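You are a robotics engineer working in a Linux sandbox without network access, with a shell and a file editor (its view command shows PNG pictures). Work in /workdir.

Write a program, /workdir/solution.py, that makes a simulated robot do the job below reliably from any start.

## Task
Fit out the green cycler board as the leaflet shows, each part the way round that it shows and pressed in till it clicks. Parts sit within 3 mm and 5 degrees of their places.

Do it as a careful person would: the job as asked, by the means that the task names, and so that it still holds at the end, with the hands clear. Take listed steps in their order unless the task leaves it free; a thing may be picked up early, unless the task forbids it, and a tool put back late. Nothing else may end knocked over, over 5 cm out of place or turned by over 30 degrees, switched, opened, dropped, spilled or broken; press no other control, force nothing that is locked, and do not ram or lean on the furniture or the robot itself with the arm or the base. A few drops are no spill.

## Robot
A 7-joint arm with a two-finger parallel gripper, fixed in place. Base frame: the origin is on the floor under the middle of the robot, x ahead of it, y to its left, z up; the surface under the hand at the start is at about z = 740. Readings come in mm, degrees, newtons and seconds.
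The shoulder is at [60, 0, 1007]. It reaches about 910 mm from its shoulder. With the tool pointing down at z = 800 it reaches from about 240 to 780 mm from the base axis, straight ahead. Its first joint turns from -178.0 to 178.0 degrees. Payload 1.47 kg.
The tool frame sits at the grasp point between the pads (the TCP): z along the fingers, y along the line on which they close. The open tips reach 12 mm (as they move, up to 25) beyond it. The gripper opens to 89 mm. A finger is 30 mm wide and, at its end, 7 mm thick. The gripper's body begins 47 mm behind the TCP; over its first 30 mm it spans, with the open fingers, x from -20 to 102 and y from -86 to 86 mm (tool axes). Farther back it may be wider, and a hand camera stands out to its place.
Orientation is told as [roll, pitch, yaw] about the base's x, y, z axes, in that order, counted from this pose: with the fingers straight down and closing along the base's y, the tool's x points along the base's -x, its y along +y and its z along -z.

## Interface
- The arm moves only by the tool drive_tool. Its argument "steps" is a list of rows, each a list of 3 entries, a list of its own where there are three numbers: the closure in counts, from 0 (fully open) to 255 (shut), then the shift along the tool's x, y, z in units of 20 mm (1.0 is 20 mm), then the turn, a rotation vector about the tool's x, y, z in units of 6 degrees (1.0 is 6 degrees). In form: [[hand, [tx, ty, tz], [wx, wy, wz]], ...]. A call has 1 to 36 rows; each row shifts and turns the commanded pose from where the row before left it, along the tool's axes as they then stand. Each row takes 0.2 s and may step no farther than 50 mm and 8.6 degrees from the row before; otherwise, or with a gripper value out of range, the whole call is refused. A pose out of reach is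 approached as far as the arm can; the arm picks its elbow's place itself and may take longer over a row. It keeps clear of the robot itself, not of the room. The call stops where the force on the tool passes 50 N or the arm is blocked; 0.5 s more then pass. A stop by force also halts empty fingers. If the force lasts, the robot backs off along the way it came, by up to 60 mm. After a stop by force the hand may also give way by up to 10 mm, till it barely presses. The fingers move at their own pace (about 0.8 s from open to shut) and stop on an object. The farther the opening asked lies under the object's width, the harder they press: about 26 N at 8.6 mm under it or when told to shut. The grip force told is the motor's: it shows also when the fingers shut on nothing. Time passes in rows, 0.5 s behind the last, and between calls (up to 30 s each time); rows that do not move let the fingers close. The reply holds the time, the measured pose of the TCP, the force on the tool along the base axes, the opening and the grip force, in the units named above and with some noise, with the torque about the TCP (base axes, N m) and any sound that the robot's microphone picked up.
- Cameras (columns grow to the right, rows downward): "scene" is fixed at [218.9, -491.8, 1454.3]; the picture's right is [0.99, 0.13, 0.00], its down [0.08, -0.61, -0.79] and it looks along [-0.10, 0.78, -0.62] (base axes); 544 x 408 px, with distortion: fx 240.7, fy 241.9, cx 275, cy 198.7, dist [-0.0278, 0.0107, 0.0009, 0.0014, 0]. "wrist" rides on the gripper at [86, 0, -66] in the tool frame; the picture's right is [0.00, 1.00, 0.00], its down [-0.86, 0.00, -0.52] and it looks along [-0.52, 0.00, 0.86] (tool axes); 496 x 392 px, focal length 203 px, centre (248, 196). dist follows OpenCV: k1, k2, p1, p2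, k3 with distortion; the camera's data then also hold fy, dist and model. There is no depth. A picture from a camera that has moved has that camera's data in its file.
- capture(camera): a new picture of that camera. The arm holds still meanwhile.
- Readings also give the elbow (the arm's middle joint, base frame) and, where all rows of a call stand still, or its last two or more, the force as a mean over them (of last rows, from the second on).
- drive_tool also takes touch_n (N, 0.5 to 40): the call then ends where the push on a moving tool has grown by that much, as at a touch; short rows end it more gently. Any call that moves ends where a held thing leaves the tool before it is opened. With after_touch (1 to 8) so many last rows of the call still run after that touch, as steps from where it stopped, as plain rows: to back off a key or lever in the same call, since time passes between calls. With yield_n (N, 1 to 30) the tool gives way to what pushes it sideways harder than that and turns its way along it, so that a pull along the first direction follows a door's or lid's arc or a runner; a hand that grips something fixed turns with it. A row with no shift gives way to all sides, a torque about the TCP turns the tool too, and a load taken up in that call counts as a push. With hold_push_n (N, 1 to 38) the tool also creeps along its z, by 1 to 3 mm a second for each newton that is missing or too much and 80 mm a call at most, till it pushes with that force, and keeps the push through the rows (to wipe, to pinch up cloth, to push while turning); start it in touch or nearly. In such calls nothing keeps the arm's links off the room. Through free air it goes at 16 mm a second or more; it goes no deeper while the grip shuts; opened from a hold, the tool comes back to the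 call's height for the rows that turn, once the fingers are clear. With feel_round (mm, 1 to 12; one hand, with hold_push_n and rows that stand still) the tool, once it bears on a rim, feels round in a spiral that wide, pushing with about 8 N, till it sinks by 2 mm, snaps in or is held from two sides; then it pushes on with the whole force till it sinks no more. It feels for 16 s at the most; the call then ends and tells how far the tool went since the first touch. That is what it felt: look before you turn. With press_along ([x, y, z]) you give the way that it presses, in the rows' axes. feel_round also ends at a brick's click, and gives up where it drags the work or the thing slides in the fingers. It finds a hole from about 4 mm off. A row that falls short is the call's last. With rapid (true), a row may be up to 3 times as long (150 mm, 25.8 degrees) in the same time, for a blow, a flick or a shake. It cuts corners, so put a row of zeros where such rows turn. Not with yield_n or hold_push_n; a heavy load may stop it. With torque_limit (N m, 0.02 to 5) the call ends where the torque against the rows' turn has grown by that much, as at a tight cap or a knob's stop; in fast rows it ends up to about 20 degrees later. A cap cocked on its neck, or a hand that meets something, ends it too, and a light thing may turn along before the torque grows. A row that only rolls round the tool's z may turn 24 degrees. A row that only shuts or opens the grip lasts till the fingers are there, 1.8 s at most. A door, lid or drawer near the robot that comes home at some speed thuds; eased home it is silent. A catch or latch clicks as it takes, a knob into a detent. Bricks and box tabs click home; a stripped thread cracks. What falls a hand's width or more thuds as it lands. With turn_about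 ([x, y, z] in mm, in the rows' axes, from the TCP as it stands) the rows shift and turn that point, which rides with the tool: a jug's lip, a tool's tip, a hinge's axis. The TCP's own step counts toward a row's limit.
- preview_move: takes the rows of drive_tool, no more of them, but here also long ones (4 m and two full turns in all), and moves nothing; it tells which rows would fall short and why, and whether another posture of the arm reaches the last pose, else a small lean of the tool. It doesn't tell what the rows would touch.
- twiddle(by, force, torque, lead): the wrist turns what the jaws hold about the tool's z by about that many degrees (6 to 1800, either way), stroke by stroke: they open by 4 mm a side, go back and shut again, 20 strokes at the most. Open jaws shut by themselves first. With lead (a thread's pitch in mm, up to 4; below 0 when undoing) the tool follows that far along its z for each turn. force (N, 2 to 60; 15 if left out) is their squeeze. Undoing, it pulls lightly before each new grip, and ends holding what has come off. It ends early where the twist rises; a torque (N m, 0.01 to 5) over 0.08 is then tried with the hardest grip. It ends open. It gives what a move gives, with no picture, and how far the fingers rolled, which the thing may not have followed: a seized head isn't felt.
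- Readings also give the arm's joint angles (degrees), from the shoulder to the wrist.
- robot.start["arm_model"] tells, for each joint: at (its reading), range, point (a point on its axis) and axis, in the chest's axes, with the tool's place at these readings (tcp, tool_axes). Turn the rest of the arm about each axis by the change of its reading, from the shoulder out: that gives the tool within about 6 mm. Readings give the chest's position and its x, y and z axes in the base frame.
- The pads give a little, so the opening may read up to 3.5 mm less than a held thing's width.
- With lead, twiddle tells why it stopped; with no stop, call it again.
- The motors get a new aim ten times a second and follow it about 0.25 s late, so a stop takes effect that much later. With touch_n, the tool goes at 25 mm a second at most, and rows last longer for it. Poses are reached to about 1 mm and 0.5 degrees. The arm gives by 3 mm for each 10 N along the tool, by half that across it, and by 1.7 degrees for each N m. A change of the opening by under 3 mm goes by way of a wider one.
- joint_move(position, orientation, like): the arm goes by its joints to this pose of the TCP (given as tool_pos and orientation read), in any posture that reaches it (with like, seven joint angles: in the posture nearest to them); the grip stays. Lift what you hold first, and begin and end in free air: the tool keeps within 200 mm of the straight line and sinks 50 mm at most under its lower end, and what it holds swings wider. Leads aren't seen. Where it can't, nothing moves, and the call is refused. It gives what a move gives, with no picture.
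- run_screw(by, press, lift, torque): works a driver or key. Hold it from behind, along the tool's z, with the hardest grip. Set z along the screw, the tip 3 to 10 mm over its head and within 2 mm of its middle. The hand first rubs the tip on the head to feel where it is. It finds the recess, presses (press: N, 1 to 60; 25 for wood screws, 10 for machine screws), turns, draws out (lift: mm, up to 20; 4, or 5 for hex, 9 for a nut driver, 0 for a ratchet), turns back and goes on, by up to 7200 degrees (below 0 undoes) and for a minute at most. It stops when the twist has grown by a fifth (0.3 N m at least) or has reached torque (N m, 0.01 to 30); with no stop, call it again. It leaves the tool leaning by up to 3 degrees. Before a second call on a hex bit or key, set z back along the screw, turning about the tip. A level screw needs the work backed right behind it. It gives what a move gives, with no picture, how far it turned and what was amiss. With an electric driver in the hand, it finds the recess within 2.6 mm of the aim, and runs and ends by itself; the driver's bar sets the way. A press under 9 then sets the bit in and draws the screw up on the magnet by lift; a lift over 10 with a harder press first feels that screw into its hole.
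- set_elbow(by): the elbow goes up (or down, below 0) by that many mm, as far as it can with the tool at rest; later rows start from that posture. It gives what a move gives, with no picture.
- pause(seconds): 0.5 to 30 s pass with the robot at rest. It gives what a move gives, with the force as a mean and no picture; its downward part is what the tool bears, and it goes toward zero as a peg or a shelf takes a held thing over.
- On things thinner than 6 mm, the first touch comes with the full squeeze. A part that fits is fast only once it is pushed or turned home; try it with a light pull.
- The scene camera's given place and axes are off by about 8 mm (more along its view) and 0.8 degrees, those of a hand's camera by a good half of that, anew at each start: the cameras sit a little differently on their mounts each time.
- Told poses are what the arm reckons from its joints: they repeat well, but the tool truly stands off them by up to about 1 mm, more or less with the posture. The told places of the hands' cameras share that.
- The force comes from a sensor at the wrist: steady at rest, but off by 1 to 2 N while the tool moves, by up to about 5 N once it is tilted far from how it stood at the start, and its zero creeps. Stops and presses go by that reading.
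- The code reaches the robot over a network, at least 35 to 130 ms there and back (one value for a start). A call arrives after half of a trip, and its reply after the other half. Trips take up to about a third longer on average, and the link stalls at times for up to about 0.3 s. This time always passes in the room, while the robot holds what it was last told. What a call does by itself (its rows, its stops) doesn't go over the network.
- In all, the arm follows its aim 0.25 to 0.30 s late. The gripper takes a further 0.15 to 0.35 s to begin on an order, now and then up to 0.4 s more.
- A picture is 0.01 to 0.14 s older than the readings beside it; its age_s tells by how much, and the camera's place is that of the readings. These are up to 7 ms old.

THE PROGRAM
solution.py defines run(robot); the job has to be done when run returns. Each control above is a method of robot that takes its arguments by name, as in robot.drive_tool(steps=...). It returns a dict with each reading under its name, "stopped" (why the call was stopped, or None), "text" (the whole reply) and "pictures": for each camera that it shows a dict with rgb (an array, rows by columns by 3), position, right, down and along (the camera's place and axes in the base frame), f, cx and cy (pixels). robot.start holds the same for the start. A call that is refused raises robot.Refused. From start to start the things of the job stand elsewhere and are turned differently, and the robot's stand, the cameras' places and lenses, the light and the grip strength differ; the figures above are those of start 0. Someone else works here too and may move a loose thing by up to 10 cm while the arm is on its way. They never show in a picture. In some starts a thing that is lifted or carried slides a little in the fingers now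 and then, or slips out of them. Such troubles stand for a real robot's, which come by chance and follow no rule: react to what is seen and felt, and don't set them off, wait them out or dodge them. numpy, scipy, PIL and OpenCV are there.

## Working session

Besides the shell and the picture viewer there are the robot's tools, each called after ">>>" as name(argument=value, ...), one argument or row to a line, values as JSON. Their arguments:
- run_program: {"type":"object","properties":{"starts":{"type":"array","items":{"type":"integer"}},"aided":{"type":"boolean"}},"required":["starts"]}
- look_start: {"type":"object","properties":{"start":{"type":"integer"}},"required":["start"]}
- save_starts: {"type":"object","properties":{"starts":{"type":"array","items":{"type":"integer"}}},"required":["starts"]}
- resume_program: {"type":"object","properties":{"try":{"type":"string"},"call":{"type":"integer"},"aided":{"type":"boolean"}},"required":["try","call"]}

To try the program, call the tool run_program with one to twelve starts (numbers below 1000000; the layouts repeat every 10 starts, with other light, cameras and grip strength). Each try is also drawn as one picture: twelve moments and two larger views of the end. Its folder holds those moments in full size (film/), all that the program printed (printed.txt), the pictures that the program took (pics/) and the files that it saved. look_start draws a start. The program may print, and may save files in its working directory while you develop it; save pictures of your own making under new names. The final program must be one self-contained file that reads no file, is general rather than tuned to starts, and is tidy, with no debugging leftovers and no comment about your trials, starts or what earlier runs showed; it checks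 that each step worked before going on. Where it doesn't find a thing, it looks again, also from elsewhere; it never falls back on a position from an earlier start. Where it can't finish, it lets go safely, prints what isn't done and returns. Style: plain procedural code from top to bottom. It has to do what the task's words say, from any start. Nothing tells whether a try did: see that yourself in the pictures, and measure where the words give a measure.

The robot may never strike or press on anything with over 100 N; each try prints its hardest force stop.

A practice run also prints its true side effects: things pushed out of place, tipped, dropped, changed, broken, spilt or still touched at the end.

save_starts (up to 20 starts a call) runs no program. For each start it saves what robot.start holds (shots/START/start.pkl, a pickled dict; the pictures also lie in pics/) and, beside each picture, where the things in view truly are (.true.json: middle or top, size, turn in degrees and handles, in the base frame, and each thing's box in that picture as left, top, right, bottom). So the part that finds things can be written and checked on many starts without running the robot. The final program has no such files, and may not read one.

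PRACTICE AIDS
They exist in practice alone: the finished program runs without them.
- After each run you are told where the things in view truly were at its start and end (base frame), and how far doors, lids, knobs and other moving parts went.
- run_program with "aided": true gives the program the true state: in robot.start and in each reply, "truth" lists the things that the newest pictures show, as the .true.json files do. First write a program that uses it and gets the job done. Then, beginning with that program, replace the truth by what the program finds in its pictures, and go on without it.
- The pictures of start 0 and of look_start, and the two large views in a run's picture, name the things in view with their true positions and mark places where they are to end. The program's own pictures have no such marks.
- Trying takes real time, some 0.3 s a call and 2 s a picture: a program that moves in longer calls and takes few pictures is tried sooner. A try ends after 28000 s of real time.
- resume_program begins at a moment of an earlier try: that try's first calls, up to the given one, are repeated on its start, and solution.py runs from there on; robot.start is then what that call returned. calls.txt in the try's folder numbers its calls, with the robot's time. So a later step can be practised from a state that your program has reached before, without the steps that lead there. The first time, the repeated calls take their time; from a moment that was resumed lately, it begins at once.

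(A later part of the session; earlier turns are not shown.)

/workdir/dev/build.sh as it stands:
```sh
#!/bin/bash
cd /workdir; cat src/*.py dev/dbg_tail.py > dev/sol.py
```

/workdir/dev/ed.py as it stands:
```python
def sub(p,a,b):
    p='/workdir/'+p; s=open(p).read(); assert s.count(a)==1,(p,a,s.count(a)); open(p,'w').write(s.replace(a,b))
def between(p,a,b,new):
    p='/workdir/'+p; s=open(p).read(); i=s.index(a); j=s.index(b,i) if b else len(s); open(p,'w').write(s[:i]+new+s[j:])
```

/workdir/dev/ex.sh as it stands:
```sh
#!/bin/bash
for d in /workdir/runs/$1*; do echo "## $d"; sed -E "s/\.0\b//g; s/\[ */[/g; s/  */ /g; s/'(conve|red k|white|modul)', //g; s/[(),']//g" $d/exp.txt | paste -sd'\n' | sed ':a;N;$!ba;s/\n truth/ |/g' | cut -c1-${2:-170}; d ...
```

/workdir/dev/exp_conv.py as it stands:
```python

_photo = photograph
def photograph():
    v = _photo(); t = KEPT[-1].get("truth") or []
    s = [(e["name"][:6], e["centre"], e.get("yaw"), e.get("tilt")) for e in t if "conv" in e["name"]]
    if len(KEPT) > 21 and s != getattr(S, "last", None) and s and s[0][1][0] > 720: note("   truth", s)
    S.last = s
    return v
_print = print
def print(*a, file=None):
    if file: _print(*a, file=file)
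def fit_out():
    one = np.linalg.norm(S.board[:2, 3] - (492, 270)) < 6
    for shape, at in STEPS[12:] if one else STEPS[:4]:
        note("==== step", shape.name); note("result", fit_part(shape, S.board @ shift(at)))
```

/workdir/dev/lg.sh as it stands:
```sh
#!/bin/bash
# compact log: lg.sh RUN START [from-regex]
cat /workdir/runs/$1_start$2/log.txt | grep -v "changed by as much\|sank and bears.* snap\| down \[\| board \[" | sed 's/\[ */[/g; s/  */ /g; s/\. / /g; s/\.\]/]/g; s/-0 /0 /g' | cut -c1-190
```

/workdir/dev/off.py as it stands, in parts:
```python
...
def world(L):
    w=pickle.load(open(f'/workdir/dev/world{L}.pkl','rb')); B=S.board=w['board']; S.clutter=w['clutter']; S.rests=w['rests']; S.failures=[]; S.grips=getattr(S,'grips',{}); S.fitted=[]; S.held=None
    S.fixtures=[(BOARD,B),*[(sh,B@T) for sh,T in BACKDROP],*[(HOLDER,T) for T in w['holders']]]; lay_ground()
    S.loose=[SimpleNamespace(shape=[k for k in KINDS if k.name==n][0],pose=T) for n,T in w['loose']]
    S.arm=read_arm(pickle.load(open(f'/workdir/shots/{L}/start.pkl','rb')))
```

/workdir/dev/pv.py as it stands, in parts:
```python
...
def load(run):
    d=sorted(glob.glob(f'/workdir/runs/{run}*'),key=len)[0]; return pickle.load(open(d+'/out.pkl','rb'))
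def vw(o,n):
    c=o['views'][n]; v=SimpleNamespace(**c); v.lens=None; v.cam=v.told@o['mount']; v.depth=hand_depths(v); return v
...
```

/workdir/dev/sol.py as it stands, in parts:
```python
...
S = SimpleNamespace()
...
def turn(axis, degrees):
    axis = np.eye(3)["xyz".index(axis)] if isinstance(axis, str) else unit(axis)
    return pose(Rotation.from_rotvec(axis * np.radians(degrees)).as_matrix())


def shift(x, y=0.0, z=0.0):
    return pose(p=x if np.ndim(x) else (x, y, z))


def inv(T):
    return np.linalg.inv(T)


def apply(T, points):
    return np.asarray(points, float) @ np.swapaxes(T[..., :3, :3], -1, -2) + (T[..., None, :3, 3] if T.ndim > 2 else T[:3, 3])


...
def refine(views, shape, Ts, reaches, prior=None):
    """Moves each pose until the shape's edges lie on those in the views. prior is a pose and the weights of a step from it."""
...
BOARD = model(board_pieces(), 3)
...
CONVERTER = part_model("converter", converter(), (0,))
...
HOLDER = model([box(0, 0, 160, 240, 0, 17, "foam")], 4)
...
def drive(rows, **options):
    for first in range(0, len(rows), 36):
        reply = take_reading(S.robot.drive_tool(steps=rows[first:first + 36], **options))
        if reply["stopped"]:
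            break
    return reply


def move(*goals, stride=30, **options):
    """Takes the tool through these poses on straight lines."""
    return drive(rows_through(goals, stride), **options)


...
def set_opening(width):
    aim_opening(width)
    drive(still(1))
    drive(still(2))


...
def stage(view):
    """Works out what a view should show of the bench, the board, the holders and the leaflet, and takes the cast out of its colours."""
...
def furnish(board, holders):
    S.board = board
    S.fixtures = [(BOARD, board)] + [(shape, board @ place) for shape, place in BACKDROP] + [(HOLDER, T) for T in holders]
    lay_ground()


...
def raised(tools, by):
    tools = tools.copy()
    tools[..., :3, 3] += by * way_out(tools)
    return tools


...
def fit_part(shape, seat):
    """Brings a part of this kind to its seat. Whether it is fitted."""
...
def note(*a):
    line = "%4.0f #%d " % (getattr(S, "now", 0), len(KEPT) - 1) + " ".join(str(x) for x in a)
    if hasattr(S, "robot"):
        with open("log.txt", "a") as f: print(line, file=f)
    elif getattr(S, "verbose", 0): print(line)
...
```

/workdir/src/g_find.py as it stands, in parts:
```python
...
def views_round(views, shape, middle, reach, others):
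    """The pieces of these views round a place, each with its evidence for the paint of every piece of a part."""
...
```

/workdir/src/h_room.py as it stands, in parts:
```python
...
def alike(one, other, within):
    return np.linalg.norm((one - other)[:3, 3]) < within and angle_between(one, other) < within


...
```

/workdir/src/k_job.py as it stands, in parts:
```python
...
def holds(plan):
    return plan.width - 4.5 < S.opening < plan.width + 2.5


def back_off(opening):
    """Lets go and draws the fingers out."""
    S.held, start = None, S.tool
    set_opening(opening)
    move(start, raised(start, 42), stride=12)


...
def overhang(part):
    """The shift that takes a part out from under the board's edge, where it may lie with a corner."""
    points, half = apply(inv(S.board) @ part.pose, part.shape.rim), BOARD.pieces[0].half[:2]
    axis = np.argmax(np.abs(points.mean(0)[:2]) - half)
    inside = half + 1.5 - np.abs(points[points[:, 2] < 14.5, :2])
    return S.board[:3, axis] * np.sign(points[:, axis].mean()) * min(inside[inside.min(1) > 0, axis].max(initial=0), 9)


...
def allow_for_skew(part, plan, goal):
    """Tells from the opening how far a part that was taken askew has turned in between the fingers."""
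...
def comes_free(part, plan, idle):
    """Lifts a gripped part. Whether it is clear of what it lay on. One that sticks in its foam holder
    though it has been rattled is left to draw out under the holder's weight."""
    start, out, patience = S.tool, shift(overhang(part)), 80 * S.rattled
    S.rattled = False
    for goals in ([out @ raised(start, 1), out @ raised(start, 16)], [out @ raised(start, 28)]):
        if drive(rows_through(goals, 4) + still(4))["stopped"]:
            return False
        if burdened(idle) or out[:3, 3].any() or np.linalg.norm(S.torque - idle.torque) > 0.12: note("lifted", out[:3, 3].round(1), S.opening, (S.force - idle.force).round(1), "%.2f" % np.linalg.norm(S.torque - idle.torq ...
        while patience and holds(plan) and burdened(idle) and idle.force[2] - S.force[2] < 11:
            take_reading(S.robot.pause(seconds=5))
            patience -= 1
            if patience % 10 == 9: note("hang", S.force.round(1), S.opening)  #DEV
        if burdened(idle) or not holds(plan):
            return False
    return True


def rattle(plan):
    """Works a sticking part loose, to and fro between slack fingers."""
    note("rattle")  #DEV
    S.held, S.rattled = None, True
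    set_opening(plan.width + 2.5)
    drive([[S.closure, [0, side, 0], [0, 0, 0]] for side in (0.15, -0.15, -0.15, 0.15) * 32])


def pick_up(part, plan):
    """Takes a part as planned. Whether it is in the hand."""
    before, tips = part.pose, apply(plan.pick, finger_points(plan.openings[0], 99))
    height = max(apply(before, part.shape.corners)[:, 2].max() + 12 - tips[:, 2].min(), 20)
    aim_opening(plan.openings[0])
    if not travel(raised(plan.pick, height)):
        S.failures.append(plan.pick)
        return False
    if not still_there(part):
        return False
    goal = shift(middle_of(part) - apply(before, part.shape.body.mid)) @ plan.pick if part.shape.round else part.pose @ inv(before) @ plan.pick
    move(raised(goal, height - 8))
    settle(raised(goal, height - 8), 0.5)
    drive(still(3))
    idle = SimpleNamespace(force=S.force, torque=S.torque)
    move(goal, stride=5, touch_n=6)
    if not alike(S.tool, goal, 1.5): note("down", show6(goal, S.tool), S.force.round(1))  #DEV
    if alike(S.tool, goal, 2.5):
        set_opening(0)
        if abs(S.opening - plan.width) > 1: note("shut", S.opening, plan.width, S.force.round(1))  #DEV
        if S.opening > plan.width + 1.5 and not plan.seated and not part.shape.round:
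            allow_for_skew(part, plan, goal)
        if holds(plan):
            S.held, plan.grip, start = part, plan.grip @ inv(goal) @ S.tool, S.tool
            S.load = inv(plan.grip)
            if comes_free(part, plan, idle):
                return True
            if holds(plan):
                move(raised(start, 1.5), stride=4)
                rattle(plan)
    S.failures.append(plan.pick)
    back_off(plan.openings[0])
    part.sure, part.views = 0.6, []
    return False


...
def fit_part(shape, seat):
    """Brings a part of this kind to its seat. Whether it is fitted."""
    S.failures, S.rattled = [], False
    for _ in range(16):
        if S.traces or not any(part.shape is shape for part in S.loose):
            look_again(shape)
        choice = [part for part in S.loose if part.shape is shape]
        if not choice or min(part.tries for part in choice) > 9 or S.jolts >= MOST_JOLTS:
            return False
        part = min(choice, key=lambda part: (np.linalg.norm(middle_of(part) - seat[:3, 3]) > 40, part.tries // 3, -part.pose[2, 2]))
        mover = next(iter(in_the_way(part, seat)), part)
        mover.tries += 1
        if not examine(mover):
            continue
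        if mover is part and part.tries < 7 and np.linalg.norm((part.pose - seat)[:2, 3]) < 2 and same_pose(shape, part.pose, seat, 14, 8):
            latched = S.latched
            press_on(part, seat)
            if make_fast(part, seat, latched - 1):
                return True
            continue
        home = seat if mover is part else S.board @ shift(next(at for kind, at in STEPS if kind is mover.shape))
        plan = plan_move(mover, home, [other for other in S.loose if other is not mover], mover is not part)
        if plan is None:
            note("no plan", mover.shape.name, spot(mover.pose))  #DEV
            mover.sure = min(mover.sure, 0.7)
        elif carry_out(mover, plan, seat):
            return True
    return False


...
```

>>> run_program(
  starts=[1,11,21,31,41],
  aided=true,
)

```text
start 1: the program ran to its end; ended at 133 s after 70 calls; force stops 0; side effects: none; picture: runs/042_start1/film.png
truly, at the start (base frame, mm): blue relay middle [334.0, 633.0, 758.0], turned 33.0 degrees; red fuse middle [397.0, 209.0, 744.0], turned -90.0 degrees; terminal block middle [775.0, 19.0, 753.0], turned -172.0 degrees; grey relay middle [145.0, 472.0, 758.0], turned -175.0 degrees; yellow fuse middle [377.0, 254.0, 748.0], turned -26.0 degrees; terminal block middle [369.0, 157.0, 753.0], turned -145.0 degrees; grey relay middle [325.0, 197.0, 758.0], turned 172.0 degrees; blue fuse middle [377.0, 395.0, 748.0], turned -168.0 degrees; terminal block middle [431.0, 139.0, 753.0], turned -72.0 degrees; blue relay middle [279.0, 271.0, 758.0], turned 164.0 degrees; green fuse middle [384.0, 544.0, 744.0], turned -112.0 degrees; terminal block middle [493.0, 94.0, 753.0], turned -147.0 degrees; converter module middle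 [781.0, 95.0, 760.0], turned -131.0 degrees; display module middle [508.0, 16.0, 750.0], turned -59.0 degrees; red knob middle [698.0, -6.0, 765.0], turned -10.0 degrees; white knob middle [665.0, -25.0, 765.0], turned -27.0 degrees
truly, at the end (base frame, mm): blue relay middle [334.0, 633.0, 758.0], turned 33.0 degrees; red fuse middle [397.0, 209.0, 744.0], turned -90.0 degrees; terminal block middle [781.0, 11.0, 753.0], turned -142.0 degrees; grey relay middle [145.0, 472.0, 758.0], turned -175.0 degrees; yellow fuse middle [377.0, 254.0, 748.0], turned -26.0 degrees; terminal block middle [369.0, 157.0, 753.0], turned -145.0 degrees; grey relay middle [325.0, 197.0, 758.0], turned 172.0 degrees; blue fuse middle [377.0, 395.0, 748.0], turned -168.0 degrees; terminal block middle [431.0, 139.0, 753.0], turned -72.0 degrees; blue relay middle [279.0, 271.0, 758.0], turned 164.0 degrees; green fuse middle [384.0, 544.0, 744.0], turned -112.0 degrees; terminal block middle [493.0, 94.0, 753.0], turned -147.0 degrees; converter module middle [778.0, 82.0, 760.0], turned -135.0 degrees; display module middle [508.0, 16.0, 750.0], turned -59.0 degrees; red knob middle [639.0, -15.0, 765.0], turned 10.0 degrees; white knob middle [624.0, -29.0, 765.0], turned -19.0 degrees

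start 11: the program ran to its end; ended at 125 s after 64 calls; force stops 0; side effects: none; picture: runs/042_start11/film.png
truly, at the start (base frame, mm): blue relay middle [334.0, 633.0, 758.0], turned 33.0 degrees; red fuse middle [397.0, 209.0, 744.0], turned -90.0 degrees; terminal block middle [775.0, 19.0, 753.0], turned -172.0 degrees; grey relay middle [145.0, 472.0, 758.0], turned -175.0 degrees; yellow fuse middle [377.0, 254.0, 748.0], turned -26.0 degrees; terminal block middle [369.0, 157.0, 753.0], turned -145.0 degrees; grey relay middle [325.0, 197.0, 758.0], turned 172.0 degrees; blue fuse middle [377.0, 395.0, 748.0], turned -168.0 degrees; terminal block middle [431.0, 139.0, 753.0], turned -72.0 degrees; blue relay middle [279.0, 271.0, 758.0], turned 164.0 degrees; green fuse middle [384.0, 544.0, 744.0], turned -112.0 degrees; terminal block middle [493.0, 94.0, 753.0], turned -147.0 degrees; converter module middle [781.0, 95.0, 760.0], turned -131.0 degrees; display module middle [508.0, 16.0, 750.0], turned -59.0 degrees; red knob middle [698.0, -6.0, 765.0], turned -10.0 degrees; white knob middle [665.0, -25.0, 765.0], turned -27.0 degrees
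truly, at the end (base frame, mm): blue relay middle [334.0, 633.0, 758.0], turned 33.0 degrees; red fuse middle [397.0, 209.0, 744.0], turned -90.0 degrees; terminal block middle [776.0, 17.0, 753.0], turned -167.0 degrees; grey relay middle [145.0, 472.0, 758.0], turned -175.0 degrees; yellow fuse middle [377.0, 254.0, 748.0], turned -26.0 degrees; terminal block middle [369.0, 157.0, 753.0], turned -145.0 degrees; grey relay middle [325.0, 197.0, 758.0], turned 172.0 degrees; blue fuse middle [377.0, 395.0, 748.0], turned -168.0 degrees; terminal block middle [431.0, 139.0, 753.0], turned -72.0 degrees; blue relay middle [279.0, 271.0, 758.0], turned 164.0 degrees; green fuse middle [384.0, 544.0, 744.0], turned -112.0 degrees; terminal block middle [493.0, 94.0, 753.0], turned -147.0 degrees; converter module middle [778.0, 99.0, 760.0], turned -133.0 degrees; display module middle [508.0, 16.0, 750.0], turned -59.0 degrees; red knob middle [668.0, -25.0, 765.0], turned -56.0 degrees; white knob middle [646.0, -21.0, 765.0], turned -30.0 degrees

start 21: the program ran to its end; ended at 133 s after 70 calls; force stops 0; side effects: none; picture: runs/042_start21/film.png
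truly, at the start (base frame, mm): blue relay middle [334.0, 633.0, 758.0], turned 33.0 degrees; red fuse middle [397.0, 209.0, 744.0], turned -90.0 degrees; terminal block middle [775.0, 19.0, 753.0], turned -172.0 degrees; grey relay middle [145.0, 472.0, 758.0], turned -175.0 degrees; yellow fuse middle [377.0, 254.0, 748.0], turned -26.0 degrees; terminal block middle [369.0, 157.0, 753.0], turned -145.0 degrees; grey relay middle [325.0, 197.0, 758.0], turned 172.0 degrees; blue fuse middle [377.0, 395.0, 748.0], turned -168.0 degrees; terminal block middle [431.0, 139.0, 753.0], turned -72.0 degrees; blue relay middle [279.0, 271.0, 758.0], turned 164.0 degrees; green fuse middle [384.0, 544.0, 744.0], turned -112.0 degrees; terminal block middle [493.0, 94.0, 753.0], turned -147.0 degrees; converter module middle [781.0, 95.0, 760.0], turned -131.0 degrees; display module middle [508.0, 16.0, 750.0], turned -59.0 degrees; red knob middle [698.0, -6.0, 765.0], turned -10.0 degrees; white knob middle [665.0, -25.0, 765.0], turned -27.0 degrees
truly, at the end (base frame, mm): red fuse middle [397.0, 209.0, 744.0], turned -90.0 degrees; terminal block middle [778.0, 15.0, 753.0], turned -152.0 degrees; grey relay middle [145.0, 472.0, 758.0], turned -175.0 degrees; yellow fuse middle [377.0, 254.0, 748.0], turned -26.0 degrees; terminal block middle [369.0, 157.0, 753.0], turned -145.0 degrees; grey relay middle [325.0, 197.0, 758.0], turned 172.0 degrees; blue fuse middle [377.0, 395.0, 748.0], turned -168.0 degrees; terminal block middle [431.0, 139.0, 753.0], turned -72.0 degrees; blue relay middle [279.0, 271.0, 758.0], turned 164.0 degrees; terminal block middle [493.0, 94.0, 753.0], turned -147.0 degrees; converter module middle [785.0, 103.0, 760.0], turned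 -133.0 degrees; display module middle [508.0, 16.0, 750.0], turned -59.0 degrees; red knob middle [658.0, -28.0, 765.0], turned -44.0 degrees; white knob middle [638.0, -22.0, 765.0], turned -26.0 degrees; heat sink middle [809.0, 202.0, 751.0], turned 104.0 degrees; module holder middle [687.0, 60.0, 752.0], turned -48.0 degrees

start 31: the program ran to its end; ended at 107 s after 50 calls; force stops 0; side effects: none; picture: runs/042_start31/film.png
truly, at the start (base frame, mm): blue relay middle [334.0, 633.0, 758.0], turned 33.0 degrees; red fuse middle [397.0, 209.0, 744.0], turned -90.0 degrees; terminal block middle [775.0, 19.0, 753.0], turned -172.0 degrees; grey relay middle [145.0, 472.0, 758.0], turned -175.0 degrees; yellow fuse middle [377.0, 254.0, 748.0], turned -26.0 degrees; terminal block middle [369.0, 157.0, 753.0], turned -145.0 degrees; grey relay middle [325.0, 197.0, 758.0], turned 172.0 degrees; blue fuse middle [377.0, 395.0, 748.0], turned -168.0 degrees; terminal block middle [431.0, 139.0, 753.0], turned -72.0 degrees; blue relay middle [279.0, 271.0, 758.0], turned 164.0 degrees; green fuse middle [384.0, 544.0, 744.0], turned -112.0 degrees; terminal block middle [493.0, 94.0, 753.0], turned -147.0 degrees; converter module middle [781.0, 95.0, 760.0], turned -131.0 degrees; display module middle [508.0, 16.0, 750.0], turned -59.0 degrees; red knob middle [698.0, -6.0, 765.0], turned -10.0 degrees; white knob middle [665.0, -25.0, 765.0], turned -27.0 degrees
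truly, at the end (base frame, mm): red fuse middle [397.0, 209.0, 744.0], turned -90.0 degrees; terminal block middle [775.0, 19.0, 753.0], turned -172.0 degrees; grey relay middle [145.0, 472.0, 758.0], turned -175.0 degrees; yellow fuse middle [377.0, 254.0, 748.0], turned -26.0 degrees; terminal block middle [369.0, 157.0, 753.0], turned -145.0 degrees; grey relay middle [325.0, 197.0, 758.0], turned 172.0 degrees; blue fuse middle [377.0, 395.0, 748.0], turned -168.0 degrees; terminal block middle [431.0, 139.0, 753.0], turned -72.0 degrees; blue relay middle [279.0, 271.0, 758.0], turned 164.0 degrees; terminal block middle [493.0, 94.0, 753.0], turned -147.0 degrees; converter module middle [800.0, 120.0, 758.0], turned -131.0 degrees; display module middle [508.0, 16.0, 750.0], turned -59.0 degrees; red knob middle [695.0, -7.0, 765.0], turned -10.0 degrees; white knob middle [664.0, -26.0, 765.0], turned -27.0 degrees; heat sink middle [809.0, 202.0, 751.0], turned 104.0 degrees; module holder middle [676.0, 56.0, 752.0], turned -46.0 degrees

start 41: the program ran to its end; ended at 137 s after 70 calls; force stops 0; side effects: none; picture: runs/042_start41/film.png
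truly, at the start (base frame, mm): blue relay middle [334.0, 633.0, 758.0], turned 33.0 degrees; red fuse middle [397.0, 209.0, 744.0], turned -90.0 degrees; terminal block middle [775.0, 19.0, 753.0], turned -172.0 degrees; grey relay middle [145.0, 472.0, 758.0], turned -175.0 degrees; yellow fuse middle [377.0, 254.0, 748.0], turned -26.0 degrees; terminal block middle [369.0, 157.0, 753.0], turned -145.0 degrees; grey relay middle [325.0, 197.0, 758.0], turned 172.0 degrees; blue fuse middle [377.0, 395.0, 748.0], turned -168.0 degrees; terminal block middle [431.0, 139.0, 753.0], turned -72.0 degrees; blue relay middle [279.0, 271.0, 758.0], turned 164.0 degrees; green fuse middle [384.0, 544.0, 744.0], turned -112.0 degrees; terminal block middle [493.0, 94.0, 753.0], turned -147.0 degrees; converter module middle [781.0, 95.0, 760.0], turned -131.0 degrees; display module middle [508.0, 16.0, 750.0], turned -59.0 degrees; red knob middle [698.0, -6.0, 765.0], turned -10.0 degrees; white knob middle [665.0, -25.0, 765.0], turned -27.0 degrees
truly, at the end (base frame, mm): blue relay middle [334.0, 633.0, 758.0], turned 33.0 degrees; red fuse middle [397.0, 209.0, 744.0], turned -90.0 degrees; terminal block middle [779.0, 13.0, 753.0], turned -149.0 degrees; grey relay middle [145.0, 472.0, 758.0], turned -175.0 degrees; yellow fuse middle [377.0, 254.0, 748.0], turned -26.0 degrees; terminal block middle [369.0, 157.0, 753.0], turned -145.0 degrees; grey relay middle [325.0, 197.0, 758.0], turned 172.0 degrees; blue fuse middle [377.0, 395.0, 748.0], turned -168.0 degrees; terminal block middle [431.0, 139.0, 753.0], turned -72.0 degrees; blue relay middle [279.0, 271.0, 758.0], turned 164.0 degrees; green fuse middle [384.0, 544.0, 744.0], turned -112.0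 degrees; terminal block middle [493.0, 94.0, 753.0], turned -147.0 degrees; converter module middle [786.0, 92.0, 760.0], turned -136.0 degrees; display module middle [508.0, 16.0, 750.0], turned -59.0 degrees; red knob middle [673.0, 0.0, 765.0], turned 25.0 degrees; white knob middle [634.0, -25.0, 765.0], turned -42.0 degrees
```

```bash
cd /workdir; dev/ex.sh 042 330
```

```text
## /workdir/runs/042_start1
EXP 2
 23 #-1 > stopped in row 6: the held thing left the tool None [0.1 -0.5 -0.2] 0
 38 #-1 > stopped in row 6: the held thing left the tool None [0.6 -0.2 0.1] 0
lift 22 z0 y-2 t0 | lift 52 z0 y-4 t0 | 40 z0 y-4 t0 | 60 z0 y-4 t0 | 6-1 z0 y-4 t0 | 6-1 z0 y-4 t1 | 6-6 z2 y-4 t0 | 6-6 z1 y-4 t1 | 6-8 z2 y-4 t1 | 5-11 z2 y-4 t1 | 5-13 z0 y-4 t0 | 6-16 z0 y-4 t0 | 5-16 z0 y-4 t0 | 6-17 z0 y-4 t1
lift [5.6 -26.7 14.6] F [0.1 -0.1 -0.2] M [0.02 0.02 -0.01] 0  | [[778 82 760] -135 0 [639 -15 765] 10 0 [624 -29 765] -19 0]
 133 #-1 > stopped in row 1: the held thing left the tool None [0.2 -0.4 -0.2] 0
stopped in row 1: the held thing left the tool; the commanded pose is now the measured one | [[778 82 760] -135 0 [639 -15 765] 10 0 [624 -29 765] -19 0]
## /workdir/runs/042_start11
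EXP 3
 17 #-1 > stopped in row 6: the held thing left the tool None [-0.2 0.3 -0.8] 0
 30 #-1 > stopped in row 3: the held thing left the tool None [-0.5 0.2 -0.7] 0
lift 12 z0 y0 t0 | lift 34 z0 y-1 t0 | 24 z0 y-1 t0 | -64 z0 y-1 t0 | -64 z0 y-1 t0 | -74 z0 y-1 t0 | -84 z0 y-1 t0 | -84 z0 y-1 t0 | -84 z0 y-1 t0 | -84 z0 y-1 t0 | -84 z0 y-1 t0 | -84 z0 y-1 t0 | -84 z0 y0 t0 | -83 z0 y-1 t0
 125 #-1 > stopped in row 6: the held thing left the tool None [0.6 0.3 -0.1] 11.2
stopped in row 6: the held thing left the tool; the commanded pose is now the measured one | [[778 99 760] -133 0 [668 -25 765] -56 0 [646 -21 765] -30 0]
## /workdir/runs/042_start21
EXP 1
 21 #-1 > stopped in row 6: the held thing left the tool None [-0.1 -0.2 0.1] 0
 36 #-1 > stopped in row 6: the held thing left the tool None [0.1 -0.6 -0.5] 0
lift -17 z0 y0 t0 | lift -316 z0 y0 t0 | -414 z0 y0 t1 | -310 z2 y-2 t2 | -310 z0 y-1 t0 | -310 z0 y-1 t0 | -49 z0 y-1 t0 | -310 z0 y-1 t0 | -38 z0 y-1 t0 | -38 z0 y-1 t0 | -37 z0 y-1 t0 | -37 z0 y-1 t0 | -46 z0 y-1 t0 | -37 z0 y-1 t0
lift [-3.2 6.4 14.3] F [0.3 -1.1 0.2] M [0.16 0.04 0. ] 0  | [[785 103 760] -133 0 [658 -28 765] -44 0 [638 -22 765] -26 0]
 133 #-1 > stopped in row 1: the held thing left the tool None [0.1 -0.5 0.2] 0
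stopped in row 1: the held thing left the tool; the commanded pose is now the measured one | [[785 103 760] -133 0 [658 -28 765] -44 0 [638 -22 765] -26 0]
## /workdir/runs/042_start31
EXP 0
-1-1 z4 y0 t5 | -1-1 z4 y0 t6 | -311 z2 y0 t14 | -324 z-2 y-1 t23 | -325 z-2 y-1 t23 | -426 z-2 y-1 t23 | -327 z-2 y0 t22 | -327 z-2 y0 t23 | -328 z-2 y-1 t23 | -228 z-2 y0 t22 | -429 z-2 y0 t23 | -430 z-2 y0 t23
lift [-3.3 30.9 12.5] F [-0.1 -0.1 -0.3] M [0. -0.01 -0.01] 36  | [[800 120 769] -131 23 [695 -7 765] -10 0 [664 -26 765] -27 0]
## /workdir/runs/042_start41
EXP 4
 23 #-1 > stopped in row 6: the held thing left the tool None [0.2 0.4 0. ] 0
lift 13 z0 y-1 t0 | lift -11 z0 y-2 t0 | -60 z0 y-2 t0 | -51 z0 y-2 t0 | -51 z0 y-2 t0 | -61 z0 y-2 t0 | -61 z0 y-2 t0 | -51 z0 y-2 t0 | -71 z0 y-2 t0 | -51 z0 y-2 t0 | -51 z0 y-2 t0 | -31 z0 y-2 t0 | -31 z0 y-2 t0 | -31 z1 y-2 t1
lift [-15.7 5.1 11.6] F [-0. 0.1 0.2] M [-0.01 -0. -0.01] 0  | [[786 92 760] -136 0 [673 0 765] 25 0 [634 -25 765] -42 0]
 137 #-1 > stopped in row 1: the held thing left the tool None [0.2 -0.3 0.2] 0
stopped in row 1: the held thing left the tool; the commanded pose is now the measured one | [[786 92 760] -136 0 [673 0 765] 25 0 [634 -25 765] -42 0]
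```

```bash
cd /workdir
python - <<'E'
import sys; sys.path.insert(0,'dev')
from ed import *
k='src/k_job.py'
sub(k,'''Whether it is clear of what it lay on. One that sticks in its foam holder
    though it has been rattled is left to draw out under the holder's weight."""
    start, out, patience = S.tool, shift(overhang(part)), 80 * S.rattled
    S.rattled = False
''','''Whether it is clear of what it lay on. One that sticks in its holder is left to draw out under the holder's weight."""
    start, out, patience = S.tool, shift(overhang(part)), 80
''')
between(k,'def rattle(plan):','def pick_up','''def wedged(part):
    """Whether a part has its pins in a foam holder without sitting squarely on it. A hard grip would only jam it further."""
    for holder in S.holders:
        T, edge = inv(holder) @ part.pose, HOLDER.pieces[0].mid + HOLDER.pieces[0].half
        points = apply(T, part.shape.corners)
        sunk = (np.abs(points[:, :2]) < edge[:2] - 4).all(1) & (points[:, 2] < edge[2] - 2)
        if sunk.any() and T[2, 2] > 0.98 and not part.shape.round:
            return np.abs(T[:2, 0]).min() > 0.05 or (np.abs(points[:, :2]) > edge[:2] + 4).any()
    return False


def rattle(plan):
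    """Works a part loose, to and fro between slack fingers."""
    note("rattle")  #DEV
    S.rattles += 1
    set_opening(plan.width + 2.5)
    drive([[S.closure, [0, side, 0], [0, 0, 0]] for side in (0.15, -0.15, -0.15, 0.15) * 17])


def grasp(part, plan, goal, idle):
    """Shuts the fingers on a part and lifts it. Whether it is in the hand."""
    set_opening(0)
    if abs(S.opening - plan.width) > 1: note("shut", S.opening, plan.width, S.force.round(1))  #DEV
    if S.opening > plan.width + 1.5 and not plan.seated and not part.shape.round:
        allow_for_skew(part, plan, goal)
    if not holds(plan):
        return False
    S.held, plan.grip, start = part, plan.grip @ inv(goal) @ S.tool, S.tool
    S.load = inv(plan.grip)
    if comes_free(part, plan, idle):
        return True
    if holds(plan):
        move(raised(start, 1.5), stride=4)
    return False


''')
between(k,'''    if alike(S.tool, goal, 2.5):
        set_opening(0)''','''    back_off(plan.openings[0])
    part.sure''','''    if alike(S.tool, goal, 2.5) and S.rattles < 3 and wedged(part):
        rattle(plan)
    elif alike(S.tool, goal, 2.5) and grasp(part, plan, goal, idle):
        return True
    else:
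        S.failures.append(plan.pick)
''')
sub(k,'S.failures, S.rattled = [], False','S.failures, S.rattles = [], 0')
E
sed -n '/^def furnish/,/^def lay_ground/p' src/h_room.py; grep -n "HOLDER\b" src/*.py | cut -c1-200 | head -4; for s in 1 21 11 31; do echo "## $s"; dev/lg.sh 041 $s | sed -n '/step heat/,/result/p' | grep "plan\|shut\|>\|result\|down" | sed "s/plan heat sink//; s/\.0//g; s/carry//; s/stopped in row//; s/^ *[0-9]* //" | cut -c1-90 | head -9; done
```

```text
src/d_parts.py:80:HOLDER = model([box(0, 0, 160, 240, 0, 17, "foam")], 4)
src/g_find.py:199:        holders.append(refine(near, HOLDER, T[None], [6, 6, 4, 3, 2, 2], (T, np.diag([0, 0, 1e4, 1e8, 1e8, 0])))[0])
src/i_look.py:62:    S.fixtures = [(BOARD, board)] + [(shape, board @ place) for shape, place in BACKDROP] + [(HOLDER, T) for T in holders]
src/k_job.py:89:        T, edge = inv(holder) @ part.pose, HOLDER.pieces[0].mid + HOLDER.pieces[0].half
## 1
#37  9.6 rest [272 175 6] t4 y-31 tilt 36 40 [64 44]  0.6 press 1
#43  0.9 seat [232 -32 24] t1 y0 tilt 1 0 [44 44]  0.5 press 0.9
#46 result True
## 21
#35  10.4 rest [272 175 6] t2 y148 tilt 49 50 [64 44]  0.7 press 1.8
#40  11.4 rest [272 175 7] t1 y-31 tilt 50 50 [64 44]  1.5 press 35.2
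#41 shut 38 34 [-0.3 -1.4 -0.1]
#47  1.3 seat [222 -34 22] t23 y-20 tilt 23 0 [66 66]  0.7 press 1.1
#53  1.3 seat [223 -35 22] t22 y164 tilt 22 0 [66 66]  0.7 press 1.1
#56 result True
## 11
#65  9.4 rest [273 174 7] t4 y149 tilt 36 40 [64 44]  0.5 press 0.9
#70  0.7 seat [222 -33 24] t1 y0 tilt 1 0 [44 44]  0.4 press 0.7
#78  0.7 seat [-278 -12 24] t2 y90 tilt 2 0 [44 44]  0.4 press 0.7
#84  0.9 seat [-277 -6 24] t2 y150 tilt 2 0 [66 66]  0.6 press 0.9
#88  0.9 seat [-277 -6 24] t3 y-30 tilt 3 0 [66 66]  0.6 press 0.9
#94  0.9 seat [-277 -7 24] t2 y-30 tilt 2 0 [66 66]  0.6 press 0.9
#100  1.1 seat [-275 -8 24] t2 y-150 tilt 12 10 [66 66]  0.5 press 0.9
#106  1.3 seat [-277 -6 24] t0 y-150 tilt 20 20 [44 44]  0.4 press 0.8
#112  1.3 seat [-276 -7 25] t3 y120 tilt 20 20 [44 44]  0.4 press 0.8
## 31
#69  15 rest [273 174 6] t3 y-31 tilt 58 60 [75 66]  3.2 press 80.1
#70 shut 0 56 [-0.7 0.5 0.1]
#74  5.9 seat [269 204 9] t23 y-51 tilt 53 50 [44 44]  1 press 2
#75 shut 18.5 34 [2.6 -0.2 7.1]
#97  8 rest [355 211 18] t89 y-55 tilt 41 40 [66 66]  0.7 press 1.3
#100  3.4 seat [221 -28 34] t90 y-121 tilt 60 30 [66 66]  0.7 press 1.3
#105  1 seat [105 46 31] t24 y0 tilt 14 10 [66 66]  0.6 press 0.9
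#111  0.7 seat [-276 -9 24] t3 y-150 tilt 3 0 [44 44]  0.4 press 0.7
#117  0.7 seat [-276 -8 24] t2 y-121 tilt 2 0 [44 44]  0.4 press 0.7
```

```bash
cd /workdir; python - <<'E'
import sys; sys.path.insert(0,'dev')
from ed import *
sub('src/i_look.py','''    S.fixtures = [(BOARD, board)]''','''    S.holders = holders
    S.fixtures = [(BOARD, board)]''')
E
sed -n 58,68p src/i_look.py; dev/build.sh; cat > /tmp/w.py <<'E'
import sys; sys.path.insert(0,'/workdir/dev')
import off, sol
from off import *
for L in range(10):
    world(L); hs=[T for s,T in S.fixtures if s is HOLDER]; S.holders=hs
    out=[]
    for p in S.loose:
        for h in hs:
            T=inv(h)@p.pose; P=apply(T,p.shape.corners)
            if ((np.abs(P[:,:2])<(76,116)).all(1)&(P[:,2]<15.5)).any(): out.append((p.shape.name,"%.3f z%.1f up%.2f"%(np.abs(T[:2,0]).min(),P[:,2].min(),T[2,2]),bool(wedged(p))))
    print(L,out)
E
OMP_NUM_THREADS=1 python /tmp/w.py
```

```text
def furnish(board, holders):
    S.board = board
    S.holders = holders
    S.fixtures = [(BOARD, board)] + [(shape, board @ place) for shape, place in BACKDROP] + [(HOLDER, T) for T in holders]
    lay_ground()


def find_board(start):
    """Finds the board, and the hand camera's true place by looking at the board from several sides. Gives those views."""
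0 [('converter', '0.001 z9.6 up1.00', False)]
1 [('converter', '0.087 z10.0 up1.00', True)]
2 [('converter', '0.001 z9.3 up1.00', False)]
3 [('converter', '0.001 z9.7 up1.00', False), ('heat sink', '0.004 z9.5 up1.00', False)]
4 []
5 [('blue relay', '0.003 z7.7 up1.00', False)]
6 [('display', '0.001 z10.4 up1.00', False)]
7 []
8 [('heat sink', '0.016 z9.1 up1.00', False)]
9 []
```

```bash
cd /workdir; python - <<'E'
import sys; sys.path.insert(0,'dev')
from ed import *
sub('src/i_look.py','''    S.board = board
    S.holders = holders
''','''    S.board, S.holders = board, holders
''')
sub('dev/exp_conv.py','STEPS[12:] if one','STEPS[12:14] if one')
sub('dev/exp_conv.py','''note("result", fit_part(shape, S.board @ shift(at)))''','''ok = fit_part(shape, S.board @ shift(at)); note("result", ok)
        if not ok: return''')
E
dev/build.sh; cat dev/sol.py dev/exp_conv.py > solution.py; python -c "import solution"
```

```text
(no output)
```

>>> run_program(
  starts=[1,11,21,31,41],
  aided=true,
)

```text
start 1: the program ran to its end; ended at 352 s after 209 calls; force stops 0; side effects: none; picture: runs/043_start1/film.png
truly, at the start (base frame, mm): blue relay middle [334.0, 633.0, 758.0], turned 33.0 degrees; red fuse middle [397.0, 209.0, 744.0], turned -90.0 degrees; terminal block middle [775.0, 19.0, 753.0], turned -172.0 degrees; grey relay middle [145.0, 472.0, 758.0], turned -175.0 degrees; yellow fuse middle [377.0, 254.0, 748.0], turned -26.0 degrees; terminal block middle [369.0, 157.0, 753.0], turned -145.0 degrees; grey relay middle [325.0, 197.0, 758.0], turned 172.0 degrees; blue fuse middle [377.0, 395.0, 748.0], turned -168.0 degrees; terminal block middle [431.0, 139.0, 753.0], turned -72.0 degrees; blue relay middle [279.0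, 271.0, 758.0], turned 164.0 degrees; green fuse middle [384.0, 544.0, 744.0], turned -112.0 degrees; terminal block middle [493.0, 94.0, 753.0], turned -147.0 degrees; converter module middle [781.0, 95.0, 760.0], turned -131.0 degrees; display module middle [508.0, 16.0, 750.0], turned -59.0 degrees; red knob middle [698.0, -6.0, 765.0], turned -10.0 degrees; white knob middle [665.0, -25.0, 765.0], turned -27.0 degrees
truly, at the end (base frame, mm): blue relay middle [334.0, 633.0, 758.0], turned 33.0 degrees; red fuse middle [397.0, 209.0, 744.0], turned -90.0 degrees; grey relay middle [145.0, 472.0, 758.0], turned -175.0 degrees; yellow fuse middle [377.0, 254.0, 748.0], turned -26.0 degrees; terminal block middle [369.0, 157.0, 753.0], turned -145.0 degrees; grey relay middle [325.0, 197.0, 758.0], turned 172.0 degrees; blue fuse middle [377.0, 395.0, 748.0], turned -168.0 degrees; terminal block middle [431.0, 139.0, 753.0], turned -72.0 degrees; blue relay middle [279.0, 271.0, 758.0], turned 164.0 degrees; green fuse middle [384.0, 544.0, 744.0], turned -112.0 degrees; terminal block middle [493.0, 94.0, 753.0], turned -147.0 degrees; converter module middle [600.0, 230.0, 768.0], turned -45.0 degrees; display module middle [508.0, 16.0, 750.0], turned -59.0 degrees; red knob middle [691.0, -22.0, 765.0], turned -23.0 degrees; white knob middle [658.0, -32.0, 765.0], turned -29.0 degrees; heat sink middle [600.0, 230.0, 782.0], turned -45.0 degrees

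start 11: the program ran to its end; ended at 518 s after 306 calls; force stops 0; side effects: none; picture: runs/043_start11/film.png
truly, at the start (base frame, mm): blue relay middle [334.0, 633.0, 758.0], turned 33.0 degrees; red fuse middle [397.0, 209.0, 744.0], turned -90.0 degrees; terminal block middle [775.0, 19.0, 753.0], turned -172.0 degrees; grey relay middle [145.0, 472.0, 758.0], turned -175.0 degrees; yellow fuse middle [377.0, 254.0, 748.0], turned -26.0 degrees; terminal block middle [369.0, 157.0, 753.0], turned -145.0 degrees; grey relay middle [325.0, 197.0, 758.0], turned 172.0 degrees; blue fuse middle [377.0, 395.0, 748.0], turned -168.0 degrees; terminal block middle [431.0, 139.0, 753.0], turned -72.0 degrees; blue relay middle [279.0, 271.0, 758.0], turned 164.0 degrees; green fuse middle [384.0, 544.0, 744.0], turned -112.0 degrees; terminal block middle [493.0, 94.0, 753.0], turned -147.0 degrees; converter module middle [781.0, 95.0, 760.0], turned -131.0 degrees; display module middle [508.0, 16.0, 750.0], turned -59.0 degrees; red knob middle [698.0, -6.0, 765.0], turned -10.0 degrees; white knob middle [665.0, -25.0, 765.0], turned -27.0 degrees
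truly, at the end (base frame, mm): blue relay middle [334.0, 633.0, 758.0], turned 33.0 degrees; red fuse middle [397.0, 209.0, 744.0], turned -90.0 degrees; grey relay middle [145.0, 472.0, 758.0], turned -175.0 degrees; yellow fuse middle [377.0, 254.0, 748.0], turned -26.0 degrees; terminal block middle [369.0, 157.0, 753.0], turned -145.0 degrees; grey relay middle [325.0, 197.0, 758.0], turned 172.0 degrees; blue fuse middle [377.0, 395.0, 748.0], turned -168.0 degrees; terminal block middle [431.0, 139.0, 753.0], turned -72.0 degrees; blue relay middle [279.0, 271.0, 758.0], turned 164.0 degrees; green fuse middle [384.0, 544.0, 744.0], turned -112.0 degrees; terminal block middle [493.0, 94.0, 753.0], turned -147.0 degrees; converter module middle [600.0, 230.0, 768.0], turned -45.0 degrees; display module middle [508.0, 16.0, 750.0], turned -59.0 degrees; red knob middle [694.0, -9.0, 765.0], turned -13.0 degrees; white knob middle [660.0, -27.0, 765.0], turned -28.0 degrees; heat sink middle [600.0, 230.0, 782.0], turned 135.0 degrees

start 21: the program ran to its end; ended at 675 s after 396 calls; force stops 0; side effects: none; picture: runs/043_start21/film.png
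truly, at the start (base frame, mm): blue relay middle [334.0, 633.0, 758.0], turned 33.0 degrees; red fuse middle [397.0, 209.0, 744.0], turned -90.0 degrees; terminal block middle [775.0, 19.0, 753.0], turned -172.0 degrees; grey relay middle [145.0, 472.0, 758.0], turned -175.0 degrees; yellow fuse middle [377.0, 254.0, 748.0], turned -26.0 degrees; terminal block middle [369.0, 157.0, 753.0], turned -145.0 degrees; grey relay middle [325.0, 197.0, 758.0], turned 172.0 degrees; blue fuse middle [377.0, 395.0, 748.0], turned -168.0 degrees; terminal block middle [431.0, 139.0, 753.0], turned -72.0 degrees; blue relay middle [279.0, 271.0, 758.0], turned 164.0 degrees; green fuse middle [384.0, 544.0, 744.0], turned -112.0 degrees; terminal block middle [493.0, 94.0, 753.0], turned -147.0 degrees; converter module middle [781.0, 95.0, 760.0], turned -131.0 degrees; display module middle [508.0, 16.0, 750.0], turned -59.0 degrees; red knob middle [698.0, -6.0, 765.0], turned -10.0 degrees; white knob middle [665.0, -25.0, 765.0], turned -27.0 degrees
truly, at the end (base frame, mm): red fuse middle [397.0, 209.0, 744.0], turned -90.0 degrees; terminal block middle [778.0, 15.0, 753.0], turned -146.0 degrees; grey relay middle [145.0, 472.0, 758.0], turned -175.0 degrees; yellow fuse middle [377.0, 254.0, 748.0], turned -26.0 degrees; terminal block middle [369.0, 157.0, 753.0], turned -145.0 degrees; grey relay middle [325.0, 197.0, 758.0], turned 172.0 degrees; blue fuse middle [377.0, 395.0, 748.0], turned -168.0 degrees; terminal block middle [431.0, 139.0, 753.0], turned -72.0 degrees; blue relay middle [279.0, 271.0, 758.0], turned 164.0 degrees; terminal block middle [493.0, 94.0, 753.0], turned -147.0 degrees; converter module middle [789.0, 98.0, 760.0], turned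 -144.0 degrees; display module middle [508.0, 16.0, 750.0], turned -59.0 degrees; red knob middle [629.0, -1.0, 765.0], turned -70.0 degrees; white knob middle [612.0, 9.0, 765.0], turned -46.0 degrees; heat sink middle [809.0, 202.0, 751.0], turned 104.0 degrees; module holder middle [685.0, 74.0, 752.0], turned -59.0 degrees

start 31: the program ran to its end; ended at 557 s after 326 calls; force stops 0; side effects: none; picture: runs/043_start31/film.png
truly, at the start (base frame, mm): blue relay middle [334.0, 633.0, 758.0], turned 33.0 degrees; red fuse middle [397.0, 209.0, 744.0], turned -90.0 degrees; terminal block middle [775.0, 19.0, 753.0], turned -172.0 degrees; grey relay middle [145.0, 472.0, 758.0], turned -175.0 degrees; yellow fuse middle [377.0, 254.0, 748.0], turned -26.0 degrees; terminal block middle [369.0, 157.0, 753.0], turned -145.0 degrees; grey relay middle [325.0, 197.0, 758.0], turned 172.0 degrees; blue fuse middle [377.0, 395.0, 748.0], turned -168.0 degrees; terminal block middle [431.0, 139.0, 753.0], turned -72.0 degrees; blue relay middle [279.0, 271.0, 758.0], turned 164.0 degrees; green fuse middle [384.0, 544.0, 744.0], turned -112.0 degrees; terminal block middle [493.0, 94.0, 753.0], turned -147.0 degrees; converter module middle [781.0, 95.0, 760.0], turned -131.0 degrees; display module middle [508.0, 16.0, 750.0], turned -59.0 degrees; red knob middle [698.0, -6.0, 765.0], turned -10.0 degrees; white knob middle [665.0, -25.0, 765.0], turned -27.0 degrees
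truly, at the end (base frame, mm): blue relay middle [334.0, 633.0, 758.0], turned 33.0 degrees; red fuse middle [397.0, 209.0, 744.0], turned -90.0 degrees; terminal block middle [776.0, 17.0, 753.0], turned -162.0 degrees; grey relay middle [145.0, 472.0, 758.0], turned -175.0 degrees; yellow fuse middle [377.0, 254.0, 748.0], turned -26.0 degrees; terminal block middle [369.0, 157.0, 753.0], turned -145.0 degrees; grey relay middle [325.0, 197.0, 758.0], turned 172.0 degrees; blue fuse middle [377.0, 395.0, 748.0], turned -168.0 degrees; terminal block middle [431.0, 139.0, 753.0], turned -72.0 degrees; blue relay middle [279.0, 271.0, 758.0], turned 164.0 degrees; terminal block middle [493.0, 94.0, 753.0], turned -147.0 degrees; converter module middle [600.0, 230.0, 768.0], turned -45.0 degrees; display module middle [508.0, 16.0, 750.0], turned -59.0 degrees; red knob middle [693.0, -16.0, 765.0], turned -27.0 degrees; white knob middle [657.0, -35.0, 765.0], turned -33.0 degrees; heat sink middle [600.0, 230.0, 782.0], turned 135.0 degrees

start 41: the program ran to its end; ended at 528 s after 321 calls; force stops 0; side effects: none; picture: runs/043_start41/film.png
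truly, at the start (base frame, mm): blue relay middle [334.0, 633.0, 758.0], turned 33.0 degrees; red fuse middle [397.0, 209.0, 744.0], turned -90.0 degrees; terminal block middle [775.0, 19.0, 753.0], turned -172.0 degrees; grey relay middle [145.0, 472.0, 758.0], turned -175.0 degrees; yellow fuse middle [377.0, 254.0, 748.0], turned -26.0 degrees; terminal block middle [369.0, 157.0, 753.0], turned -145.0 degrees; grey relay middle [325.0, 197.0, 758.0], turned 172.0 degrees; blue fuse middle [377.0, 395.0, 748.0], turned -168.0 degrees; terminal block middle [431.0, 139.0, 753.0], turned -72.0 degrees; blue relay middle [279.0, 271.0, 758.0], turned 164.0 degrees; green fuse middle [384.0, 544.0, 744.0], turned -112.0 degrees; terminal block middle [493.0, 94.0, 753.0], turned -147.0 degrees; converter module middle [781.0, 95.0, 760.0], turned -131.0 degrees; display module middle [508.0, 16.0, 750.0], turned -59.0 degrees; red knob middle [698.0, -6.0, 765.0], turned -10.0 degrees; white knob middle [665.0, -25.0, 765.0], turned -27.0 degrees
truly, at the end (base frame, mm): blue relay middle [334.0, 633.0, 758.0], turned 33.0 degrees; red fuse middle [397.0, 209.0, 744.0], turned -90.0 degrees; terminal block middle [779.0, 14.0, 753.0], turned -152.0 degrees; grey relay middle [145.0, 472.0, 758.0], turned -175.0 degrees; yellow fuse middle [377.0, 254.0, 748.0], turned -26.0 degrees; terminal block middle [369.0, 157.0, 753.0], turned -145.0 degrees; grey relay middle [325.0, 197.0, 758.0], turned 172.0 degrees; blue fuse middle [377.0, 395.0, 748.0], turned -168.0 degrees; terminal block middle [431.0, 139.0, 753.0], turned -72.0 degrees; blue relay middle [279.0, 271.0, 758.0], turned 164.0 degrees; green fuse middle [384.0, 544.0, 744.0], turned -112.0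 degrees; terminal block middle [493.0, 94.0, 753.0], turned -147.0 degrees; converter module middle [600.0, 230.0, 768.0], turned -45.0 degrees; display module middle [508.0, 16.0, 750.0], turned -59.0 degrees; red knob middle [676.0, -35.0, 765.0], turned -44.0 degrees; white knob middle [649.0, -42.0, 765.0], turned -31.0 degrees
```

```bash
cd /workdir; for s in 1 11 21 31 41; do echo "## $s"; dev/lg.sh 043 $s | grep "truth\|rattle\|plan\|result\|lifted\|left the\|limit\|shut" | sed "s/truth \[('conver', //; s/\.0//g; s/plan converter//; s/carry.*//; s/.*tilt/T/; s/^ *[0-9]* #[0-9]* //; s/[](),[]//g; s/.*left the.*/SLIP/" | awk '{ if ($1 ~ /^[0-9]+$/) {t=$0; next} if (t) print t; t=""; print}' | paste -sd'|' | sed 's/  */ /g'; done
```

```text
## 1
T 10 10 46 46 |rattle|783 100 762 -130 12|T 8 20 46 46 |result True|T 37 40 64 44 |shut 35.2 34 0.1 -0.5 0 |T 1 0 44 44 |result True
## 11
T 11 10 46 46 |rattle|778 93 760 -133 0|T 10 10 46 46 |rattle|777 94 760 -132 0|T 10 10 46 46 |rattle|777 94 760 -131 0|T 0 0 68 68 |result True|T 47 50 64 44 |T 46 50 76 66 |shut 0 56 -0.6 0.2 -3.4|T 31 20 44 44 |result True
## 21
T 11 10 46 46 |rattle|778 93 760 -132 0|T 10 10 46 46 |rattle|776 92 760 -133 0|T 10 10 46 46 |rattle|T 10 10 46 46 |lifted 0 0 0 36 -0.1 0.2 -2.8 0.13|778 96 760 -134 0|T 10 10 46 46 |lifted 0 0 0 35.6 -0.7 -2.5 -3.8 0.32|781 100 760 -136 0|T 9 10 68 68 |SLIP|783 99 760 -137 0|T 9 10 68 68 |SLIP|784 97 760 -139 0|T 30 30 46 46 |lifted 0 0 0 36 2.2 1.5 -3.6 0.21|785 97 760 -142 0|T 30 30 46 46 |lifted 0 0 0 35.6 -1.3 -1.1 -2.2 0.25|786 98 760 -143 0|T 10 10 46 46 |SLIP|result False
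## 31
T 10 10 46 46 |rattle|778 91 760 -132 0|T 10 10 46 46 |rattle|777 91 760 -132 0|T 10 10 46 46 |rattle|778 92 760 -132 0|T 10 10 46 46 |result True|T 58 60 75 66 |shut 0 56 -0.5 0.3 0.3|T 51 50 64 44 |T 0 0 44 44 |result True
## 41
T 10 10 46 46 |rattle|775 91 764 -132 7|T 7 0 46 46 |rattle|773 90 760 -132 0|T 0 0 46 46 |rattle|772 91 760 -132 0|T 10 10 46 46 |result True|T 38 40 64 44 |T 43 40 64 44 |T 1 0 44 44 |result True
```

```bash
cd /workdir; sed -n 193,201p src/g_find.py; cat > /tmp/rel.py <<'E'
import sys; sys.path.insert(0,'/workdir/dev')
from pv import *
for run in sys.argv[1:]:
    o=load(run); S.mount=o['mount']; furnish(o['board'],o['holders']); S.loose=[]; S.fitted=[]; S.held=None; S.tint=np.zeros(3)
    H=max(o['holders'],key=lambda T:T[0,3]); out=[]; groups={}
    for n,c in enumerate(o['views']):
        e=[e for e in c.get('truth') or [] if 'conv' in e['name']]
        k=[tuple(q['centre']) for q in c.get('truth') or [] if 'red knob' in q['name']]
        if n>20 and e and e[0]['centre'][0]>740 and np.linalg.norm(c['told'][:3,3]-e[0]['centre'])<200 and e[0]['tilt']<3 and e[0]['centre'][2]<765: groups.setdefault((tuple(e[0]['centre']),e[0]['yaw']),[]).append(n)
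    Hs=[]
    for (cen,yaw),ns in groups.items():
        views=[vw(o,n) for n in ns]; P=shift(cen[0],cen[1],cen[2]-3)@turn('z',yaw)
        R=inv(H)@shift(781,95,757)@turn('z',-131); H0=P@shift(0,0,757-P[2,3])@inv(R)
        furnish(o['board'],[H0]); views=[stage(v) for v in views]
        Pf=refine(views_round(views,CONVERTER,P[:3,3],55,[]),CONVERTER,P[None],[3,3,2,2,2],(P,np.diag([0,0,1e4,1e8,1e8,0])))[0]
        near=views_round(views,HOLDER,P[:3,3],110,[(CONVERTER,Pf)])
        Hf=refine(near,HOLDER,H0[None],[4,4,3,2,2],(H0,np.diag([0,0,1e4,1e8,1e8,0])))[0]
        T=inv(Hf)@Pf; out.append("%d(%d): %.1f %.1f %.1f"%(ns[0],len(ns),*T[:2,3],np.degrees(np.arctan2(T[1,0],T[0,0]))))
    print(run," | ".join(out))
E
OMP_NUM_THREADS=1 python /tmp/rel.py 043_start21 043_start11 043_start31 043_start41 041_start11 2>&1 | tail -8
```

```text
        scores.append(cv2.filter2D(foam, -1, np.float32(pattern / np.abs(pattern).sum()), borderType=cv2.BORDER_CONSTANT))
    scores = np.array(scores)
    while scores.max() > 0.3:
        n, row, column = np.unravel_index(scores.argmax(), scores.shape)
        T = shift(points[row, column] - 17 * UP) @ pose(S.board[:3, :3]) @ turn("z", 3 * n)
        near = [cut(view, None, None, []) for view in views if np.linalg.norm((view.cam - T)[:2, 3]) < 330]
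        holders.append(refine(near, HOLDER, T[None], [6, 6, 4, 3, 2, 2], (T, np.diag([0, 0, 1e4, 1e8, 1e8, 0])))[0])
        scores[:, np.linalg.norm(points - points[row, column], axis=2) < 170] = 0
    return holders
                                     ~~~~~~~^^^^^^^^^^^^^^^^^^^^^^^^^
  File "/workdir/dev/sol.py", line 1335, in furnish
    lay_ground()
    ~~~~~~~~~~^^
  File "/workdir/dev/sol.py", line 1097, in lay_ground
    S.heights = height_map(S.fixtures + placed(S.fitted), np.zeros(MAP_SIZE, np.float32))
                                               ^^^^^^^^
AttributeError: 'types.SimpleNamespace' object has no attribute 'fitted'
```

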